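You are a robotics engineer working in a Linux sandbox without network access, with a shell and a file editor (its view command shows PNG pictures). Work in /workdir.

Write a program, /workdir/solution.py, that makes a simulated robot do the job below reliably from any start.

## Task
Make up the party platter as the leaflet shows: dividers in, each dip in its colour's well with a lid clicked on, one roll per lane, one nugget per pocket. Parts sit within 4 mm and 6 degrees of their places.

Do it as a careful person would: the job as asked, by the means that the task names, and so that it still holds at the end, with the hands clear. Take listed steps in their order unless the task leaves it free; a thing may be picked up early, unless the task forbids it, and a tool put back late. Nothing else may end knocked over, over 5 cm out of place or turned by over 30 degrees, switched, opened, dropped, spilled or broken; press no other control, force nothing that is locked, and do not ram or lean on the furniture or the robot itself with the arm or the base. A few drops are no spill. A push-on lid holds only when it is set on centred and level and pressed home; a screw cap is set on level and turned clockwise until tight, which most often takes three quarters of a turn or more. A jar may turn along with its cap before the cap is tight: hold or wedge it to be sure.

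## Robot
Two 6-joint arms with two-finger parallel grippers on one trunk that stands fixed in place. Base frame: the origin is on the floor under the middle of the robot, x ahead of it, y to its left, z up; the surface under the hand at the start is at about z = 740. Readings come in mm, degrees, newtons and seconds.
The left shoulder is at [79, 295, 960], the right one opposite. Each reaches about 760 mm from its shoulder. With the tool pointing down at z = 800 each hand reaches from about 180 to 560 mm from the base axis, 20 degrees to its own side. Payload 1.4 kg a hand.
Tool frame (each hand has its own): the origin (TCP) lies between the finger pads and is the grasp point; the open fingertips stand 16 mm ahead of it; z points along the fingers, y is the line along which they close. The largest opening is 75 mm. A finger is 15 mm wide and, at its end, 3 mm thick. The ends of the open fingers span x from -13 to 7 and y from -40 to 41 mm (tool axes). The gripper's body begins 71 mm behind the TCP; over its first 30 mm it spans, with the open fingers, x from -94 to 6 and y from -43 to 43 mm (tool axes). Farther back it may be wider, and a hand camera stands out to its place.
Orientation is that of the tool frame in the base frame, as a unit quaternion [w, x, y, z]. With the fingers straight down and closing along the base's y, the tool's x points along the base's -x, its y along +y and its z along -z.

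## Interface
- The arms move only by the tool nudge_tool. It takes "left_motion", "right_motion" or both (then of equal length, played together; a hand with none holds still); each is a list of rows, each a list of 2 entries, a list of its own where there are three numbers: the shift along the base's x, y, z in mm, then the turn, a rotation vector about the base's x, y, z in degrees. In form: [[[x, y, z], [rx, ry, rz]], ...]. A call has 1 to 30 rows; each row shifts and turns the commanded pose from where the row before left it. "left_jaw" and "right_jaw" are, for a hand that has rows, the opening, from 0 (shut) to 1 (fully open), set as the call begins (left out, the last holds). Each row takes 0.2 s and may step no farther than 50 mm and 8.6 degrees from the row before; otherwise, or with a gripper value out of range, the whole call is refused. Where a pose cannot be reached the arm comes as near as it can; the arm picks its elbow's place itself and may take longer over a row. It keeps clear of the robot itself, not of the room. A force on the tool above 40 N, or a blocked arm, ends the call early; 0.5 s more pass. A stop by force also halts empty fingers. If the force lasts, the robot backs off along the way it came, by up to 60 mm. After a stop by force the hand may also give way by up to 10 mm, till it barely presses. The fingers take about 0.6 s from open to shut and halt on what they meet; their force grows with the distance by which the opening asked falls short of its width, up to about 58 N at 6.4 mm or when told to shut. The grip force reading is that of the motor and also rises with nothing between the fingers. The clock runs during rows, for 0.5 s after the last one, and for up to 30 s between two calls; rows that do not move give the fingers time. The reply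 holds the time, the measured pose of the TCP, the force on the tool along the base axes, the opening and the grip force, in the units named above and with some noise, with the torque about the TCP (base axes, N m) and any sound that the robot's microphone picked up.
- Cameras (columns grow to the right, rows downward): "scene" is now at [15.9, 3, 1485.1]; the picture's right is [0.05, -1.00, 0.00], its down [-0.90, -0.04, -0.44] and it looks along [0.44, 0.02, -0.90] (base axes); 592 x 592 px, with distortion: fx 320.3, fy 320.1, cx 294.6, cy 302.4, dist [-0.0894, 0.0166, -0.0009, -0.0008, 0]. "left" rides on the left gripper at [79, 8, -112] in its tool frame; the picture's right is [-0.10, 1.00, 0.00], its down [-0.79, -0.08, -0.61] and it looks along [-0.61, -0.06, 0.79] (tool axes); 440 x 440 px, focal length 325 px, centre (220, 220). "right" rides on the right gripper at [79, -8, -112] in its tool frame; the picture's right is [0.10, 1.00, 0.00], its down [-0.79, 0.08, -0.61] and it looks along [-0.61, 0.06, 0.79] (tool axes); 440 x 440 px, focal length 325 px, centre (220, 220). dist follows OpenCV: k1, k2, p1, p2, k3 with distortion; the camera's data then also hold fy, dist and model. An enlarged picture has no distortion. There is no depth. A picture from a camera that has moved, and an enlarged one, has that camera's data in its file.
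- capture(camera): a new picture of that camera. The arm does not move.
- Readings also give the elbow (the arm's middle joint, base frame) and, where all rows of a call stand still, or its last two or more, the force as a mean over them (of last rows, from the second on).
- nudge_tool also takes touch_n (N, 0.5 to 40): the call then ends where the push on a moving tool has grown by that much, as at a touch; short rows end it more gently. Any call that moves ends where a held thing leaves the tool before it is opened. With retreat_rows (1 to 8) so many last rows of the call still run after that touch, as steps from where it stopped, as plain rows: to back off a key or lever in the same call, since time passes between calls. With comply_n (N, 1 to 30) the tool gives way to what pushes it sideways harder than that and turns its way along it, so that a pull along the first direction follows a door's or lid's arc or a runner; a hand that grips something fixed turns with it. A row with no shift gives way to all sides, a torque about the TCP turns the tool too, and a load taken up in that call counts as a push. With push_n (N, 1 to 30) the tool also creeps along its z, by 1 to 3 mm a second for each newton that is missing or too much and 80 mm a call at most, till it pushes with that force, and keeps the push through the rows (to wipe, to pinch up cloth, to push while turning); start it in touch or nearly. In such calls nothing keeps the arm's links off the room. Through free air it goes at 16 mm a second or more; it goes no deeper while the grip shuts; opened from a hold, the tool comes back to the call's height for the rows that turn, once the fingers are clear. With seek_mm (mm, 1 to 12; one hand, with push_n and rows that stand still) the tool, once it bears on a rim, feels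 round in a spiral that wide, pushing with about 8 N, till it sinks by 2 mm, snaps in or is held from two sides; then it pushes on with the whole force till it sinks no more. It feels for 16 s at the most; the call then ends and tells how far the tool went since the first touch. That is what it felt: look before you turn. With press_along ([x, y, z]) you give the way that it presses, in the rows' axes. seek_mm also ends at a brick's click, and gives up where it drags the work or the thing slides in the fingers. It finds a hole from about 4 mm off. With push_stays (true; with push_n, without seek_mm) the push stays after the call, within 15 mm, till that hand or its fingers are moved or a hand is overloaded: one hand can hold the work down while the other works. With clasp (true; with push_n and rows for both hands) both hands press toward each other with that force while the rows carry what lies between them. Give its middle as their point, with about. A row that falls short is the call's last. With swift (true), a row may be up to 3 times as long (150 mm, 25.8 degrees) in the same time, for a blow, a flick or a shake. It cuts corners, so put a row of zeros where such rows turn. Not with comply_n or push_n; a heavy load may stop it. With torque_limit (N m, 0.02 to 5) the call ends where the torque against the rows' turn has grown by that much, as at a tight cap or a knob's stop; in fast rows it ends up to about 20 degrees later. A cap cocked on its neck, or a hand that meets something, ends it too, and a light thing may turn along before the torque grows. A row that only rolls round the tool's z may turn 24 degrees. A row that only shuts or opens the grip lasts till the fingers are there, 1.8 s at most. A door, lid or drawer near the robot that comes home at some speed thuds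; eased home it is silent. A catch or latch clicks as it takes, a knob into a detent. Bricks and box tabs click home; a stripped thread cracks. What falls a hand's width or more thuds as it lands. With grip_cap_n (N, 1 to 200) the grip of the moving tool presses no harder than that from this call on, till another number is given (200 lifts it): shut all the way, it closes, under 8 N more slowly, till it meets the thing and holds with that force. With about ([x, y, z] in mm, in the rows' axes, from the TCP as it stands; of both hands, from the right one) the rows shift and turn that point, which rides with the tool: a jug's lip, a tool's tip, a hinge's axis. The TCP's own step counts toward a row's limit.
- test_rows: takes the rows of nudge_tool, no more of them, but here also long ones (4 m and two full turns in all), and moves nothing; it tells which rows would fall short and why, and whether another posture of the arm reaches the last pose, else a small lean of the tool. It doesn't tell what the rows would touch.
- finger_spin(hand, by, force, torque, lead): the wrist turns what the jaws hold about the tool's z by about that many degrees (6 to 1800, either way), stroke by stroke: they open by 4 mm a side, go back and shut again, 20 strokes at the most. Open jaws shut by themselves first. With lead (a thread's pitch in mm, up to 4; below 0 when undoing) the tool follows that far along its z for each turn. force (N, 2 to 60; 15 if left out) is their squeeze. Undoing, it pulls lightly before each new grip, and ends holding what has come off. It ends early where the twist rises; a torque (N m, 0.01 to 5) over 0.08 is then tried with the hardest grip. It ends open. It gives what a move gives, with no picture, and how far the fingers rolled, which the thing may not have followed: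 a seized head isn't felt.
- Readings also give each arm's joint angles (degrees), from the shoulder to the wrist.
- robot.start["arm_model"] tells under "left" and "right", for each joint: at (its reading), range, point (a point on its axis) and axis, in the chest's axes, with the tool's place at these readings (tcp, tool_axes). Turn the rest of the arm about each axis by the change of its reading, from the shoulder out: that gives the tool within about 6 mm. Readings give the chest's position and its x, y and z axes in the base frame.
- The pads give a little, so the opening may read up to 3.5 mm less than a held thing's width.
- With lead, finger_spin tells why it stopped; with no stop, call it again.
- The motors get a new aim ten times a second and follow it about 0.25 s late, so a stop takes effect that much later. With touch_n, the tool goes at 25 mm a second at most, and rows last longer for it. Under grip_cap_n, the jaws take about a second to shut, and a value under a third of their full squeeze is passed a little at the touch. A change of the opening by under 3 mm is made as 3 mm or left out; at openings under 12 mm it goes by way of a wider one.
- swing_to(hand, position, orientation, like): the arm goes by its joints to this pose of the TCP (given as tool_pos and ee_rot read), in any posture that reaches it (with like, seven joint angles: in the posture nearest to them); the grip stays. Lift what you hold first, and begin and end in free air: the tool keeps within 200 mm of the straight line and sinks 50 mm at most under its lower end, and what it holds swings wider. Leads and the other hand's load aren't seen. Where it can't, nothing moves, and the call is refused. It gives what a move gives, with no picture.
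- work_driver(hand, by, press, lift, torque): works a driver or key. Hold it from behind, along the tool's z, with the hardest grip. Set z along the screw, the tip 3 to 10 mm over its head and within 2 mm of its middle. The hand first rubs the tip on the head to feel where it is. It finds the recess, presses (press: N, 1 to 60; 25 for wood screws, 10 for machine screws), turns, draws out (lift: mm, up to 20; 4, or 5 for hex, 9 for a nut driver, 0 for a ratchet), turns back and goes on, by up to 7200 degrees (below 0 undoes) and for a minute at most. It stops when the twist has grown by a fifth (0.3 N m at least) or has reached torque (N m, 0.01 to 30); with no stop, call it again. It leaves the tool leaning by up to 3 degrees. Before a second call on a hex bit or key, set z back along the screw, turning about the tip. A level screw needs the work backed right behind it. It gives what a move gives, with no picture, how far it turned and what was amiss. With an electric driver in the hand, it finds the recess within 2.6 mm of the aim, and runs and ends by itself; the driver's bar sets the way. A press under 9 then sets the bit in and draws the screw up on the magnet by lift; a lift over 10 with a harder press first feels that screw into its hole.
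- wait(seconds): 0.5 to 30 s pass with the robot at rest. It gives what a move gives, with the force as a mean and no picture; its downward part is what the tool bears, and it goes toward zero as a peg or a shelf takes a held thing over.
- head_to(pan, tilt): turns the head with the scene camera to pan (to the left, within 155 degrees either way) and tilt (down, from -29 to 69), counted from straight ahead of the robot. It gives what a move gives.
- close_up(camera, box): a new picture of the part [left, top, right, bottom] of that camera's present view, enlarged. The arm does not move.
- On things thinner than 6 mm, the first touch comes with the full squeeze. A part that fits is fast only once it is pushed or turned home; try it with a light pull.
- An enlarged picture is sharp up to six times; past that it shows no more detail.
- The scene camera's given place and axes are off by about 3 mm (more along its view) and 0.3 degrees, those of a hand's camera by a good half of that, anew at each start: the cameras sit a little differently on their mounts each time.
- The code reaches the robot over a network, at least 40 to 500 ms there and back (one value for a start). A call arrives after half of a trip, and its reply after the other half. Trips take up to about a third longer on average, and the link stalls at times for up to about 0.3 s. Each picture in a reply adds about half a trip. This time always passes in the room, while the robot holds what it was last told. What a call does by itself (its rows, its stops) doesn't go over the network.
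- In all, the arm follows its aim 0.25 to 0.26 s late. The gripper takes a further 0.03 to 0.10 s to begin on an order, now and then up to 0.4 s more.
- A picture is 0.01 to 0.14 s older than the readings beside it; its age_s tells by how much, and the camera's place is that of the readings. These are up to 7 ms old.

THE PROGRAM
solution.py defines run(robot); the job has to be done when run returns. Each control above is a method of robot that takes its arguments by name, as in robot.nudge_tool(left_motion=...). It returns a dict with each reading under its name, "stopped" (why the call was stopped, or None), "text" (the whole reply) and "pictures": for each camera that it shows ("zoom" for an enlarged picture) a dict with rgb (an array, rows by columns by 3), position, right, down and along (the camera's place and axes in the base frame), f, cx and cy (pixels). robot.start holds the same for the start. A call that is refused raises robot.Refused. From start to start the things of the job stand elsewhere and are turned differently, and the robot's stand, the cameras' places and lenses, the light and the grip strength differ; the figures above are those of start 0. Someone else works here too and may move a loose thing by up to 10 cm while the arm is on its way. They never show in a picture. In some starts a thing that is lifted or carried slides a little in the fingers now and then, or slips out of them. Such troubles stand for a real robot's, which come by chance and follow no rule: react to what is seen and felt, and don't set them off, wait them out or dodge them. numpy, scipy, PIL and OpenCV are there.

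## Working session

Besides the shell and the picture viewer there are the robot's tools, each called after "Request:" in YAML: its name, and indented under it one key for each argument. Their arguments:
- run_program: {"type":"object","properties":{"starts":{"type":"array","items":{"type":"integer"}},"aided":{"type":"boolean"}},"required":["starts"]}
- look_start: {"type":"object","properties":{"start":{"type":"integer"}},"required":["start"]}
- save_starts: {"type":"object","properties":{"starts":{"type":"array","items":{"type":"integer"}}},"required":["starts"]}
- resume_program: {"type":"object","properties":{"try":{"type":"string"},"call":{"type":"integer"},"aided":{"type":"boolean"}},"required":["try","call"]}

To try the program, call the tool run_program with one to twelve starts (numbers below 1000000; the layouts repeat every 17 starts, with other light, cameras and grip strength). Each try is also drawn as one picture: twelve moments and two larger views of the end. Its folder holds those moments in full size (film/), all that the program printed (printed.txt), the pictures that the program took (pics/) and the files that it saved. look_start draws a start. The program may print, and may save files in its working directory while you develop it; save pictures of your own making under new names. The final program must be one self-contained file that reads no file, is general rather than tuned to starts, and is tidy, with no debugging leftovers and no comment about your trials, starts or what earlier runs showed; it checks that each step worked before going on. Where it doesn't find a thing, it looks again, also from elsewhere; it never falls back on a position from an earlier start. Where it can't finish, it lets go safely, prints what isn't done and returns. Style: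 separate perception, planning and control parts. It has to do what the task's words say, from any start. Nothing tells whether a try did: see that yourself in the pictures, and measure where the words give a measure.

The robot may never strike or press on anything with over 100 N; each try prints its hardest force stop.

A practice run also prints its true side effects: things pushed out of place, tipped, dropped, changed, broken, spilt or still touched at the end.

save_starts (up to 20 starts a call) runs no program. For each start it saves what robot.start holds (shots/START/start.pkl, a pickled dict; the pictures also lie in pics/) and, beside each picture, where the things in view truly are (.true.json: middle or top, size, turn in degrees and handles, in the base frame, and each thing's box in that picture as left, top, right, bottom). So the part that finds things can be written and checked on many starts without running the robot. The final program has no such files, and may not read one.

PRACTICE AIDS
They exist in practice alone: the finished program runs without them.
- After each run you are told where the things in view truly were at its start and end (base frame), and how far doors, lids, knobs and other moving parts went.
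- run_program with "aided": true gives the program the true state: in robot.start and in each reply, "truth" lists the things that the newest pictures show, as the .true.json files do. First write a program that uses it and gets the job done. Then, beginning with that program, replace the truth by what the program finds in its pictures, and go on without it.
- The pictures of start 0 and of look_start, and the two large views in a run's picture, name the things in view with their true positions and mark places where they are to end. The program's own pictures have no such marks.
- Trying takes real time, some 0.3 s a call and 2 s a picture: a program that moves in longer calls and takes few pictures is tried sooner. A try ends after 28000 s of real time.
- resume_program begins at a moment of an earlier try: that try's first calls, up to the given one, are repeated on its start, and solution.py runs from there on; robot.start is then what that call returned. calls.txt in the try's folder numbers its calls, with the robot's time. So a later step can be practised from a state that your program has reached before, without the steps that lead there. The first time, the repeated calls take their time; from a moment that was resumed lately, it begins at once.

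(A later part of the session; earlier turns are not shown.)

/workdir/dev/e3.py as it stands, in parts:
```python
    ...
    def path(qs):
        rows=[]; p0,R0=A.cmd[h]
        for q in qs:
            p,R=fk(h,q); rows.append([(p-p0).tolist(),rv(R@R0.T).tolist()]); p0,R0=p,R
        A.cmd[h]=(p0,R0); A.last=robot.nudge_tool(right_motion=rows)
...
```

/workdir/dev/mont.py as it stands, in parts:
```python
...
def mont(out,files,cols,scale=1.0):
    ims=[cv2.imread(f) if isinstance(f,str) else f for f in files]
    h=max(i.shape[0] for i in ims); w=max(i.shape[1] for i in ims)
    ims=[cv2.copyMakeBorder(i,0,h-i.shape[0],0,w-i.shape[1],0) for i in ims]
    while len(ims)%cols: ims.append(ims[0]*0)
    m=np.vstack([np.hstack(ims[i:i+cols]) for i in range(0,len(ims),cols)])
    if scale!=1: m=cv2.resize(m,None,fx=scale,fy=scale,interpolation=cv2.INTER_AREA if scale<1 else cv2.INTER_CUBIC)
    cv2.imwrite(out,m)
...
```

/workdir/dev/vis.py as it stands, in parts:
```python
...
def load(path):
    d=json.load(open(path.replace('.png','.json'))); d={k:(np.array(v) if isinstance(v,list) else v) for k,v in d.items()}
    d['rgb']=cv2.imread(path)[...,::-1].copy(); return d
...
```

Request:
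run_program:
  starts: [15,16,17]
  aided: true

```text
start 15: the program ran to its end; ended at 78 s after 56 calls; force stops 0; side effects: none; picture: runs/008_start15/film.png
truly, at the start (base frame, mm): party platter middle [450.0, -66.0, 755.0], turned -90.0 degrees; platter divider middle [430.0, -460.0, 767.0], turned -88.0 degrees; platter divider middle [432.0, -506.0, 767.0], turned -88.0 degrees; golden spring roll middle [300.0, 301.0, 760.0], turned -87.0 degrees; golden spring roll middle [358.0, 307.0, 760.0], turned -92.0 degrees; golden spring roll middle [416.0, 301.0, 760.0], turned -89.0 degrees; golden spring roll middle [474.0, 307.0, 760.0], turned -93.0 degrees; golden spring roll middle [532.0, 301.0, 760.0], turned -88.0 degrees; golden spring roll middle [590.0, 307.0, 760.0], turned -91.0 degrees; golden nugget middle [296.0, 156.0, 759.0], turned -96.0 degrees; golden nugget middle [358.0, 178.0, 759.0], turned -96.0 degrees; golden nugget middle [416.0, 170.0, 759.0], turned 92.0 degrees; golden nugget middle [474.0, 178.0, 759.0], turned -87.0 degrees; golden nugget middle [554.0, 203.0, 759.0], turned -66.0 degrees; golden nugget middle [683.0, 249.0, 751.0], turned -34.0 degrees; chilli dip cup middle [413.0, -306.0, 764.0], turned -88.0 degrees
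truly, at the end (base frame, mm): party platter middle [450.0, -66.0, 755.0], turned -90.0 degrees; platter divider middle [430.0, -460.0, 767.0], turned -88.0 degrees; platter divider middle [432.0, -506.0, 767.0], turned -88.0 degrees; golden spring roll middle [300.0, 301.0, 760.0], turned -87.0 degrees; golden spring roll middle [358.0, 307.0, 760.0], turned -92.0 degrees; golden spring roll middle [416.0, 301.0, 760.0], turned -89.0 degrees; golden spring roll middle [474.0, 307.0, 760.0], turned -93.0 degrees; golden spring roll middle [532.0, 301.0, 760.0], turned -88.0 degrees; golden spring roll middle [590.0, 307.0, 760.0], turned -91.0 degrees; golden nugget middle [296.0, 156.0, 759.0], turned -96.0 degrees; golden nugget middle [358.0, 178.0, 759.0], turned -96.0 degrees; golden nugget middle [416.0, 170.0, 759.0], turned 92.0 degrees; golden nugget middle [474.0, 178.0, 759.0], turned -87.0 degrees; golden nugget middle [554.0, 203.0, 759.0], turned -66.0 degrees; golden nugget middle [683.0, 249.0, 751.0], turned -34.0 degrees; chilli dip cup middle [413.0, -306.0, 764.0], turned -88.0 degrees

start 16: the program ran to its end; ended at 67 s after 56 calls; force stops 0; side effects: none; picture: runs/008_start16/film.png
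truly, at the start (base frame, mm): party platter middle [376.0, 31.0, 755.0], turned -88.0 degrees; platter divider middle [327.0, -355.0, 767.0], turned -89.0 degrees; platter divider middle [328.0, -401.0, 767.0], turned -89.0 degrees; golden spring roll middle [243.0, 420.0, 760.0], turned -88.0 degrees; golden spring roll middle [302.0, 418.0, 760.0], turned -85.0 degrees; golden spring roll middle [359.0, 429.0, 760.0], turned -89.0 degrees; golden spring roll middle [417.0, 427.0, 760.0], turned -84.0 degrees; golden spring roll middle [475.0, 437.0, 760.0], turned -87.0 degrees; golden nugget middle [184.0, 327.0, 759.0], turned 95.0 degrees; golden nugget middle [249.0, 280.0, 759.0], turned -83.0 degrees; golden nugget middle [312.0, 288.0, 759.0], turned 96.0 degrees; golden nugget middle [369.0, 300.0, 759.0], turned -83.0 degrees; golden nugget middle [417.0, 338.0, 759.0], turned -81.0 degrees; chilli dip cup middle [314.0, -201.0, 764.0], turned -89.0 degrees; mustard dip cup middle [493.0, -303.0, 764.0], turned 9.0 degrees; plum dip cup middle [192.0, -191.0, 764.0], turned 178.0 degrees
truly, at the end (base frame, mm): party platter middle [376.0, 31.0, 755.0], turned -88.0 degrees; platter divider middle [327.0, -355.0, 767.0], turned -89.0 degrees; platter divider middle [328.0, -401.0, 767.0], turned -89.0 degrees; golden spring roll middle [175.0, 456.0, 760.0], turned 89.0 degrees; golden spring roll middle [243.0, 420.0, 760.0], turned -88.0 degrees; golden spring roll middle [302.0, 418.0, 760.0], turned -85.0 degrees; golden spring roll middle [359.0, 429.0, 760.0], turned -89.0 degrees; golden spring roll middle [417.0, 427.0, 760.0], turned -84.0 degrees; golden spring roll middle [475.0, 437.0, 760.0], turned -87.0 degrees; golden nugget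 middle [184.0, 327.0, 759.0], turned 95.0 degrees; golden nugget middle [249.0, 280.0, 759.0], turned -83.0 degrees; golden nugget middle [312.0, 288.0, 759.0], turned 96.0 degrees; golden nugget middle [369.0, 300.0, 759.0], turned -83.0 degrees; golden nugget middle [417.0, 338.0, 759.0], turned -81.0 degrees; golden nugget middle [507.0, 341.0, 759.0], turned 121.0 degrees; chilli dip cup middle [314.0, -201.0, 764.0], turned -89.0 degrees

start 17: the program ran to its end; ended at 76 s after 56 calls; force stops 0; side effects: none; picture: runs/008_start17/film.png
truly, at the start (base frame, mm): party platter middle [350.0, -16.0, 755.0], turned -90.0 degrees; platter divider middle [345.0, -393.0, 767.0], turned -90.0 degrees; platter divider middle [345.0, -439.0, 767.0], turned -90.0 degrees; golden spring roll middle [177.0, 400.0, 760.0], turned 90.0 degrees; golden spring roll middle [239.0, 393.0, 760.0], turned 90.0 degrees; golden spring roll middle [316.0, 351.0, 760.0], turned -89.0 degrees; golden spring roll middle [374.0, 357.0, 760.0], turned -93.0 degrees; golden spring roll middle [432.0, 351.0, 760.0], turned -88.0 degrees; golden spring roll middle [490.0, 357.0, 760.0], turned -91.0 degrees; golden nugget middle [217.0, 282.0, 759.0], turned -3.0 degrees; golden nugget middle [254.0, 195.0, 759.0], turned -100.0 degrees; golden nugget middle [316.0, 220.0, 759.0], turned 92.0 degrees; golden nugget middle [374.0, 228.0, 759.0], turned -87.0 degrees; golden nugget middle [626.0, 238.0, 751.0], turned -133.0 degrees; golden nugget middle [490.0, 228.0, 759.0], turned -94.0 degrees; chilli dip cup middle [335.0, -239.0, 764.0], turned -90.0 degrees
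truly, at the end (base frame, mm): party platter middle [350.0, -16.0, 755.0], turned -90.0 degrees; platter divider middle [345.0, -393.0, 767.0], turned -90.0 degrees; platter divider middle [345.0, -439.0, 767.0], turned -90.0 degrees; golden spring roll middle [177.0, 400.0, 760.0], turned 90.0 degrees; golden spring roll middle [239.0, 393.0, 760.0], turned 90.0 degrees; golden spring roll middle [316.0, 351.0, 760.0], turned -89.0 degrees; golden spring roll middle [374.0, 357.0, 760.0], turned -93.0 degrees; golden spring roll middle [432.0, 351.0, 760.0], turned -88.0 degrees; golden spring roll middle [490.0, 357.0, 760.0], turned -91.0 degrees; golden nugget middle [217.0, 282.0, 759.0], turned -3.0 degrees; golden nugget middle [254.0, 195.0, 759.0], turned -100.0 degrees; golden nugget middle [316.0, 220.0, 759.0], turned 92.0 degrees; golden nugget middle [374.0, 228.0, 759.0], turned -87.0 degrees; golden nugget middle [626.0, 238.0, 751.0], turned -133.0 degrees; golden nugget middle [490.0, 228.0, 759.0], turned -94.0 degrees; chilli dip cup middle [335.0, -239.0, 764.0], turned -90.0 degrees
```

```bash
cd /workdir; ls; ls dev; cat dev/kin.py; cat dev/vis.py
```

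```text
dev
mont.py
pics
runs
shots
solution.py
start0
tmp
a1.py
a2.py
a3.py
a4.py
a5.py
e1.py
e2.py
e3.py
e4.py
kin.py
mont.py
trk.py
vis.py
import numpy as np
from scipy.spatial.transform import Rotation as Rot
SIDE={'left':-1,'right':1}
def rx(a): c,s=np.cos(np.radians(a)),np.sin(np.radians(a)); return np.array([[1,0,0],[0,c,-s],[0,s,c]])
def ry(a): c,s=np.cos(np.radians(a)),np.sin(np.radians(a)); return np.array([[c,0,s],[0,1,0],[-s,0,c]])
def rz(a): c,s=np.cos(np.radians(a)),np.sin(np.radians(a)); return np.array([[c,-s,0],[s,c,0],[0,0,1]])
LO=np.array([-148,-88,2,-88,2,-118.]);HI=np.array([173,118,175,88,178,118.])
def fk(hand,q,full=False):
    s=SIDE[hand]; R1=rz(s*q[0]); o1=np.array([60,-300.*s,960])
    o2=o1+R1@[20,0,0]; R2=R1@ry(q[1]); o3=o2+R2@[0,0,264]; R3=R2@ry(q[2]); o4=o3+R3@[-60,0,245]
    R4=R3@ry(q[3]); w=o4+R4@[0,0,74]; R5=R4@rx(s*(q[4]-90)); R=R5@rz(s*q[5]); p=w+R@[44,0,166.25]
    if full: return p,R,[o1,o2,o3,o4,w,w],[np.array([0,0,s]),R1[:,1],R1[:,1],R1[:,1],s*R4[:,0],s*R5[:,2]],[R1,R2,R3,R4,R5,R]
    return p,R
def ik(hand,p,R):
    s=SIDE[hand]; w=p-R@[44,0,166.25]-[60,-300.*s,960]
    a1=np.degrees(np.arctan2(w[1],w[0])); M=rz(-a1)@R
    a5=np.degrees(np.arcsin(-M[1,2])); pitch=np.degrees(np.arctan2(M[0,2],M[2,2]))%360; a6=np.degrees(np.arctan2(M[1,0],M[1,1]))
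    r=np.hypot(w[0],w[1])-20-74*np.sin(np.radians(pitch)); z=w[2]-74*np.cos(np.radians(pitch))
    L=np.hypot(245,60); c=(r*r+z*z-264**2-L*L)/(2*264*L)
    if abs(c)>1: return None
    b=np.arccos(c); q2=np.degrees(np.arctan2(r,z)-np.arctan2(L*np.sin(b),264+L*np.cos(b))); q3=np.degrees(b+np.arctan2(60,245))
    return np.array([s*a1,q2,q3,pitch-q2-q3,90+s*a5,s*a6])
def quat(q): return Rot.from_quat([q[1],q[2],q[3],q[0]]).as_matrix()
def tool(yaw=0,tilt=0,lean=0): return rz(yaw)@rx(lean)@ry(180-tilt)
def joints(r,h): return np.delete(np.array(r[h+'_joint angles'],float),2)
def pose(r,h): return np.array(r[h+'_tool_pos'],float),quat(r[h+'_ee_rot'])
def rv(R): return Rot.from_matrix(R).as_rotvec(degrees=True)
def vr(v): return Rot.from_rotvec(v,degrees=True).as_matrix()
class Log:
    def __init__(s,robot): s.r=robot; s.log=[('start',{},robot.start)]; s.start=robot.start; s.Refused=robot.Refused
    def __getattr__(s,n):
        def f(**k):
            o=getattr(s.r,n)(**k); s.log.append((n,k,o)); return o
        return f
    def save(s):
        import pickle; pickle.dump(s.log,open('log.pkl','wb'))
class Arms:
    def __init__(s,robot):
        s.r=robot; s.last=robot.start; s.cmd={h:pose(s.last,h) for h in SIDE}
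    def go(s,h,p,R,step=40,**k):
        p0,R0=s.cmd[h]; p=np.array(p,float); v=rv(R@R0.T); n=max(1,int(np.ceil(max(np.linalg.norm(p-p0)/step,np.linalg.norm(v)/8))))
        rows=[[((p-p0)/n).tolist(),(v/n).tolist()]]*n+[[[0,0,0],[0,0,0]]]*k.pop('rest',0)
        while rows:
            s.last=s.r.nudge_tool(**{h+'_motion':rows[:30]},**k); rows=rows[30:]
        s.cmd[h]=(p,R); return s.last
    def rep(s,h,tag=''):
        p,R=pose(s.last,h); print(tag,h,'t',s.last['t'],'p',p,'err',(p-s.cmd[h][0]).round(1),rv(R@s.cmd[h][1].T).round(1),'F',s.last[h+'_contact_force'],'gap',s.last[h+'_finger_gap'],s.last[h+'_finger_force'],s.last['stopped'])
import numpy as np,cv2,json
def load(path):
    d=json.load(open(path.replace('.png','.json'))); d={k:(np.array(v) if isinstance(v,list) else v) for k,v in d.items()}
    d['rgb']=cv2.imread(path)[...,::-1].copy(); return d
def proj(c,P):
    d=np.asarray(P,float)-c['position']; z=d@c['along']; x=d@c['right']/z; y=d@c['down']/z
    if 'dist' in c:
        k1,k2,p1,p2,k3=c['dist']; r=x*x+y*y; g=1+k1*r+k2*r*r
        x,y=x*g+2*p1*x*y+p2*(r+2*x*x), y*g+p1*(r+2*y*y)+2*p2*x*y
    return np.stack([c['f']*x+c['cx'],c.get('fy',c['f'])*y+c['cy']],-1)
def ortho(c,x0,x1,y0,y1,z,s):
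    X,Y=np.meshgrid(np.arange(x1,x0,-1/s),np.arange(y1,y0,-1/s),indexing='ij')
    uv=proj(c,np.stack([X,Y,X*0+z],-1)).astype(np.float32)-.5
    return cv2.remap(c['rgb'],uv[...,0],uv[...,1],cv2.INTER_CUBIC)
```

```bash
cd /workdir; cat dev/trk.py; cat dev/e4.py; cat dev/a3.py; ls runs/007_start1 runs/007_start1/pics; cat dev/mont.py
```

```text
import sys; sys.path.insert(0,'dev')
from kin import *
from vis import *
from scipy.optimize import least_squares
G0=dict(ring_pitch=78,ring_ro=33.5,ring_ri=22.6,ring_z=15,ring_y=0,rib_pitch=39,rib_y0=62,rib_y1=150,rib_z=9,rib_w=3.5,pk_y0=-77,pk_y1=-135,pk_hx=31,pk_hy=24.3,pk_z=9,pk_pitch=78,rim_x=125,rim_y=170,rim_z=29)
def model(g):
    P=[];N=[];W=[];K=[]
    def add(p,n,w,k):
        p=np.array(p,float); P.append(p); N.append(np.broadcast_to(n,p.shape)); W.append(np.full(len(p),w)); K.append(np.full(len(p),k))
    a=np.radians(np.arange(0,360,10)); u=np.c_[np.cos(a),np.sin(a),0*a]
    for i in (-1,0,1):
        c=np.array([i*g['ring_pitch'],g['ring_y'],g['ring_z']]); add(c+u*g['ring_ro'],u,0,0); add(c+u*g['ring_ri'],-u,0,1)
    def line(a,b,n): return np.linspace(a,b,n)
    for i in range(-2,3):
        x=i*g['rib_pitch']; add(line([x,68,g['rib_z']],[x,144,g['rib_z']],10),[1,0,0],g['rib_w']/2,2)
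        add([[x,g['rib_y0'],g['rib_z']]],[0,-1,0],0,5); add([[x,g['rib_y1'],g['rib_z']]],[0,1,0],0,5)
    for i in (-1,0,1):
        for y in (g['pk_y0'],g['pk_y1']):
            x=i*g['pk_pitch']; z=g['pk_z']
            for s in (-1,1):
                add(line([x+s*g['pk_hx'],y-18,z],[x+s*g['pk_hx'],y+18,z],5),[1,0,0],1.5,3)
                for t in (-1,1): add(line([x+s*15,y+t*g['pk_hy'],z],[x+s*26,y+t*g['pk_hy'],z],2),[0,1,0],1.5,3)
    for s in (-1,1):
        add(line([s*g['rim_x'],-155,g['rim_z']],[s*g['rim_x'],155,g['rim_z']],25),[s,0,0],0,4)
        add(line([-110,s*g['rim_y'],g['rim_z']],[110,s*g['rim_y'],g['rim_z']],18),[0,s,0],0,4)
    return [np.concatenate(v) for v in (P,N,W,K)]
def handmask(h):
    m=np.zeros((440,440),np.uint8)
    cv2.fillPoly(m,[np.array([(133,178),(143,200),(141,370),(228,365),(228,324),(320,318),(303,180),(307,163),(337,199),(440,268),(440,440),(0,440),(0,303),(118,202)])],1)
    m=cv2.dilate(m,np.ones((13,13)))
    return m if h=='left' else m[:,::-1].copy()
def moved(c,x):
    R=vr(x[3:]); d=dict(c); d['position']=c['position']+x[:3]
    for k in ('right','down','along'): d[k]=R@c[k]
    return d
def measure(c,img,P,N,W,K,mask,reach):
    T=np.cross([0,0,1],N); uv=proj(c,P); t=proj(c,P+T*.5)-uv; t/=np.linalg.norm(t,axis=1)[:,None]; n=np.c_[t[:,1],-t[:,0]]
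    s=((proj(c,P+N)-uv)*n).sum(1); n*=np.sign(s)[:,None]; w=np.abs(s)*W
    H,Wd=img.shape; ok=(uv>3).all(1)&(uv[:,0]<Wd-3)&(uv[:,1]<H-3)&((P-c['position'])@c['along']>20)
    if mask is not None: ok&=mask[uv[:,1].clip(0,H-1).astype(int),uv[:,0].clip(0,Wd-1).astype(int)]==0
    view=c['position']-P
    ok&=(K!=4)|((view*N).sum(1)<-10)
    o=np.arange(-reach,reach+.01,.25)
    def samp(off):
        v=0
        for a in (-1.5,0,1.5):
            q=(uv[:,None]+n[:,None]*off[...,None]+t[:,None]*a-.5).astype(np.float32); v=v+cv2.remap(img,q[...,0],q[...,1],cv2.INTER_LINEAR,borderMode=cv2.BORDER_REPLICATE)
        return v/3
    O=np.broadcast_to(o,(len(P),len(o)))
    fall=lambda off: samp(off-.6)-samp(off+.6)
    sc=np.where((W>0)[:,None],(fall(O+w[:,None])-fall(O-w[:,None]))/2,fall(O)*np.where(K==4,-1,1)[:,None])
    j=sc.argmax(1); i=np.arange(len(P)); ok&=(j>0)&(j<len(o)-1); j=j.clip(1,len(o)-2)
    a,b,cc=sc[i,j-1],sc[i,j],sc[i,j+1]; off=o[j]+.25*.5*(a-cc)/np.minimum(a-2*b+cc,-1e-6); ok&=b>4
    return ok,uv+n*off[:,None],n,b
def ring_blobs(c):
    hsv=cv2.cvtColor(c['rgb'],cv2.COLOR_RGB2HSV); H,S,V=[hsv[...,i].astype(int) for i in range(3)]
    ch=c['rgb'].max(2).astype(int)-c['rgb'].min(2)
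    return [((H<8)|(H>172))&(ch>45),(H>16)&(H<32)&(ch>45),(H>135)&(H<170)&(ch>30)]
def track(c,g,C,mask,x0=None):
    P,N,W,K=model(g); P=P+C
    img=cv2.GaussianBlur(c['rgb'][...,0].astype(np.float32),(0,0),.7)
    if x0 is None:
        bl=[cv2.GaussianBlur(b.astype(np.float32),(0,0),3) for b in ring_blobs(c)]
        a=np.radians(np.arange(0,360,10)); u=np.c_[np.cos(a),np.sin(a),0*a]; best=(-1e9,)
        pts=np.array([C+[i*78,0,13]+u*28 for i in (-1,0,1)]); pin=np.array([C+[i*78,0,10]+u*12 for i in (-1,0,1)])
        uv=proj(c,pts); ui=proj(c,pin); m=uv.mean((0,1))
        for rot in range(-8,9,2):
          for sc in (.94,1,1.06):
            M=rz(rot)[:2,:2]*sc; a1=(uv-m)@M.T+m; a2=(ui-m)@M.T+m
            D=np.stack(np.meshgrid(np.arange(-50,51,2.),np.arange(-50,51,2.)),-1).reshape(-1,1,2); v=0
            for k in range(3):
                for pp,sg in ((a1,1),(a2,-.5)):
                    q=(pp[k]+D).astype(np.float32); v=v+sg*cv2.remap(bl[k],q[...,0],q[...,1],cv2.INTER_LINEAR).sum(1)
            if v.max()>best[0]: best=(v.max(),a1+D[v.argmax()])
        x0=least_squares(lambda x:np.r_[(proj(moved(c,x),pts)-best[1]).ravel()/10,x[:3]/8,x[3:]/3],np.zeros(6)).x
    x=x0
    for reach,kinds in ((8,(0,1)),(10,(0,1,4)),(6,(0,1,4)),(4,(0,1,2,3,4)),(2.5,(0,1,2,3,4)),(2,(0,1,2,3,4,5))):
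        ok,q,n,b=measure(moved(c,x),img,P,N,W,K,mask,reach); ok&=np.isin(K,kinds)
        f=lambda x:((proj(moved(c,x),P[ok])-q[ok])*n[ok]).sum(1)
        x=least_squares(lambda x:np.r_[f(x),x[:3]/100,x[3:]/30],x,loss='cauchy',f_scale=reach/5).x
    return x,ok,q,n,f(x)
def draw(c,x,g,C,ok,s=2):
    im=cv2.resize(c['rgb'][...,::-1],None,fx=s,fy=s,interpolation=cv2.INTER_CUBIC); P=model(g)[0]+C
    for p,k in zip(proj(moved(c,x),P),ok):
        if abs(p).max()<3000: cv2.circle(im,(int(p[0]*s*16-8),int(p[1]*s*16-8)),20,(0,255,0) if k else (255,0,0),-1,cv2.LINE_AA,4)
    return im
if __name__=='__main__':
    import pickle; from mont import mont
    np.set_printoptions(precision=2,suppress=True,linewidth=200,floatmode='fixed',sign=' ')
    L=pickle.load(open('runs/003_start0/log.pkl','rb')); C=np.array([350,-16,740.]); g=dict(G0); S=[]
    for n,k,o in L:
        if n=='nudge_tool': last=o
        if n=='capture': S.append([k['camera'],o['pictures'][k['camera']],last,None])
    keys=[k for k in g if k not in('rib_w','pk_pitch','ring_y','rim_z')]
    for it in range(3):
        obs=[]
        for s in S:
            x,ok,q,n,r=track(s[1],g,C,handmask(s[0]),s[3]); s[3]=x; obs.append((ok,q,n,r))
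            if it==2: print(s[0],x,ok.sum(),np.median(abs(r)).round(2))
        def res(v):
            gg=dict(g,**dict(zip(keys,v[:len(keys)]))); gg['pk_pitch']=78; P=model(gg)[0]+C
            return np.concatenate([((proj(moved(s[1],v[len(keys)+6*i:][:6]),P[o[0]])-o[1][o[0]])*o[2][o[0]]).sum(1) for i,(s,o) in enumerate(zip(S,obs))])
        v=np.r_[[g[k] for k in keys],np.concatenate([s[3] for s in S])]
        for j in range(3):
            r=res(v); J=np.array([(res(v+1e-3*e)-r)/1e-3 for e in np.eye(len(v))]).T; w=1/(1+(r/.4)**2)
            v=v-np.linalg.solve(J.T@(J*w[:,None])+1e-3*np.eye(len(v)),J.T@(w*r))
        g.update(zip(keys,v[:len(keys)].round(2).tolist()))
        for i,s in enumerate(S): s[3]=v[len(keys)+6*i:][:6]
        print(g,np.median(abs(res(v))))
    pickle.dump((S,g),open('tmp/S.pkl','wb'))
    mont('tmp/a.png',[draw(S[i][1],S[i][3],g,C,obs[i][0]) for i in (0,1,24,30)],2)
def run(robot):
    robot=Log(robot); A=Arms(robot); out=open('out.txt','w')
    park={'left':[300,500,1000],'right':[300,-500,1000]}
    for h in SIDE: A.go(h,park[h],tool())
    c=robot.capture(camera='scene')['pictures']['scene']
    C=np.array([t for t in robot.start['truth'] if 'party' in t['name']][0]['centre']); C[2]=750
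    def zoom(x0,x1,y0,y1):
        u=proj(c,np.array([(x,y,750) for x in (x0,x1) for y in (y0,y1)])); lo=u.min(0); hi=u.max(0); m=(lo+hi)/2; r=(hi-lo).max()/2
        robot.close_up(camera='scene',box=[int(v) for v in np.r_[m-r,m+r].clip(0,591)])
    zoom(C[0]-135,C[0]+135,C[1]-180,C[1]+180)
    zoom(C[0]-220,C[0]+400,C[1]+150,C[1]+540)
    zoom(C[0]-220,C[0]+400,C[1]-540,C[1]-150)
    for h in SIDE:
        s=SIDE[h]
        A.go(h,[240,C[1]-s*330,900],tool(0,-30),rest=1); robot.capture(camera=h); print(A.last['stopped'],(pose(A.last,h)[0]-A.cmd[h][0]).round(),file=out)
        az=np.degrees(np.arctan2(C[1]+300*s,C[0]-60))
        for yaw,tilt,lean,d in ((0,0,0,300),(55,10,0,250),(0,20,0,270),(-50,0,0,300),(-80,-10,0,260),(-10,-20,0,300)):
            R=tool(az+s*yaw,tilt,lean); look=R@np.array([-0.61,0,0.79])
            p=C-look*d-R@[79,0,-112]; p[2]=max(p[2],850); p[0]=max(p[0],260)
            for k in range(30):
                q=ik(h,p,R)
                if q is not None and q[2]>35 and q[3]<84: break
                p[:2]+=(np.array([60,-300*s])-p[:2])*.02
            A.go(h,p,R,rest=1); robot.capture(camera=h); print(q.round(),A.last['stopped'],(pose(A.last,h)[0]-p).round(),file=out)
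        A.go(h,[330,-s*250,900],tool())
        TT=robot.log[3][2]['truth']
        if h=='left':
            tg=[]
            for name in ('roll','nugget'):
                t=min([t for t in TT if name in t['name']],key=lambda t:abs(t['centre'][0]-350)); tg+=[(t['centre'],a) for a in ((-70,0,80) if name=='nugget' else (80,0))]
        else: tg=[([C[0]-15,C[1]-225,785],-30),([C[0]-10,C[1]-300,770],60),([C[0],C[1]-378,785],0)]
        for p,yaw in tg:
            R=tool(yaw); p=np.array(p,float); A.go(h,p+[0,0,60]+R[:,0]*25,R,rest=1); robot.capture(camera=h); print(A.last['stopped'],(pose(A.last,h)[0]-A.cmd[h][0]).round(),file=out)
        A.go(h,[330,-s*300,950],tool()); A.go(h,park[h],tool())
    out.close(); robot.save()
import sys; sys.path.insert(0,'dev')
from trk import *
import pickle
np.set_printoptions(precision=2,suppress=True,linewidth=200,floatmode='fixed',sign=' ')
S,g=pickle.load(open('tmp/S.pkl','rb'))
def camR(c): 
    return Rot.from_matrix(np.c_[c['right'],c['down'],c['along']]).as_matrix()
def torque(h,q):
    p,R,O,A,Rs=fk(h,q,True)
    ms=[(1.5,O[1]+Rs[1]@[0,0,132]),(1.0,O[2]+Rs[2]@[-50,0,122]),(.45,O[3]+Rs[3]@[0,0,55]),(.4,O[4]+Rs[4]@[0,0,20]),(.7,O[4]+R@[5,0,75])]
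    return np.array([sum(m*9.81*np.cross((c-O[j])/1000,[0,0,-1])@A[j] for k,(m,c) in enumerate(ms) if k+1>=j) for j in range(6)])
for h in SIDE:
    D=[s for s in S if s[0]==h]
    Q=[];M=[];T=[]
    for _,c,last,x in D:
        p,R=pose(last,h); q=(ik(h,p,R)+joints(last,h))/2; Q.append(q); M.append((R.T@(c['position']-p),R.T@camR(c))); t=moved(c,x); T.append((t['position']+[0,0,-3],camR(t)))
    Q=np.array(Q); mp=np.mean([m[0] for m in M],0); mR=Rot.from_matrix([m[1] for m in M]).mean().as_matrix(); print(h,mp,np.std([m[0] for m in M],0),mR.T.round(4).tolist())
    TQ=np.array([torque(h,q) for q in Q]); dQ=np.sign(np.diff(Q,axis=0,prepend=Q[:1]))
    def res(v,mode):
        out=[]
        for q,tq,dq,(tp,tR) in zip(Q,TQ,dQ,T):
            d=v[:6]+v[12:18]*tq*('c' in mode)+v[18:24]*dq*('b' in mode)+v[24:30]*np.tanh(tq/.05)*('g' in mode)+v[34:40]*(q-Q.mean(0))/100*('s' in mode)
            p,R=fk(h,q+d); cp=p+R@(mp+v[6:9]); cR=R@vr(v[9:12])@mR
            Rp=rz(v[33]); tp2=Rp@(tp-[350,-16,740])+[350,-16,740]+v[30:33]
            out.append(np.r_[cp-tp2,rv(cR@(Rp@tR).T)*4])
        return np.array(out)
    sig=np.r_[[3]*6,[2]*3,[.3]*3,[1]*6,[.5]*6,[.5]*6,.5,.5,2,.3,[2]*6]
    for mode in ['','c','b','g','s','cb','cg','cbg','cbgs']:
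        v=least_squares(lambda v:np.r_[res(v,mode).ravel()/.4,v/sig],np.zeros(40)).x; r=res(v,mode); r[:,3:]/=4
        print('%5s'%mode,r.std(0),'off',v[:6],'mount',v[6:12],'pl',v[30:34])
        if mode in('cbg','cbgs'): print('    c',v[12:18],'b',v[18:24],'g',v[24:30],'s',v[34:40])
    print(TQ.min(0),TQ.max(0))
runs/007_start1:
calls.txt
film
film.png
log.pkl
out.txt
pics
printed.txt
solution.py

runs/007_start1/pics:
000_left.json
000_left.png
000_right.json
000_right.png
000_scene.json
000_scene.png
003_scene.json
003_scene.png
004_zoom.json
004_zoom.png
005_zoom.json
005_zoom.png
006_zoom.json
006_zoom.png
008_left.json
008_left.png
011_left.json
011_left.png
013_left.json
013_left.png
016_left.json
016_left.png
018_left.json
018_left.png
020_left.json
020_left.png
023_left.json
023_left.png
026_left.json
026_left.png
029_left.json
029_left.png
032_left.json
032_left.png
034_left.json
034_left.png
037_left.json
037_left.png
042_right.json
042_right.png
044_right.json
044_right.png
047_right.json
047_right.png
049_right.json
049_right.png
052_right.json
052_right.png
054_right.json
054_right.png
056_right.json
056_right.png
060_right.json
060_right.png
063_right.json
063_right.png
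065_right.json
065_right.png
import sys,cv2,numpy as np
def mont(out,files,cols,scale=1.0):
    ims=[cv2.imread(f) if isinstance(f,str) else f for f in files]
    h=max(i.shape[0] for i in ims); w=max(i.shape[1] for i in ims)
    ims=[cv2.copyMakeBorder(i,0,h-i.shape[0],0,w-i.shape[1],0) for i in ims]
    while len(ims)%cols: ims.append(ims[0]*0)
    m=np.vstack([np.hstack(ims[i:i+cols]) for i in range(0,len(ims),cols)])
    if scale!=1: m=cv2.resize(m,None,fx=scale,fy=scale,interpolation=cv2.INTER_AREA if scale<1 else cv2.INTER_CUBIC)
    cv2.imwrite(out,m)
if __name__=='__main__':
    mont(sys.argv[1],sys.argv[4:],int(sys.argv[2]),float(sys.argv[3]))
```

```bash
cd /workdir; cat > dev/data.py <<'E'
import pickle,glob
RUNS={}
for d in sorted(glob.glob('/workdir/runs/00[678]_start*')): RUNS[int(d.split('start')[1])%17]=d
def survey(k): return pickle.load(open(RUNS[k]+'/log.pkl','rb'))
def pics(L):
    out=[]
    for n,kw,o in L[1:]:
        if n in('capture','close_up'):
            for nm,c in o['pictures'].items(): out.append((nm,c,o))
    return out
E
python3 - <<'E'
import sys; sys.path.insert(0,'dev')
from data import *; from mont import mont
import cv2
ims=[]
for k in range(17):
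    P=pics(survey(k)); im=P[3][1]['rgb'][...,::-1].copy(); cv2.putText(im,str(k),(10,30),0,1,(0,255,0),2); ims.append(im)
mont('tmp/a.png',ims[:9],3,0.9); mont('tmp/b.png',ims[9:],3,0.9)
E
```

```text
(no output)
```

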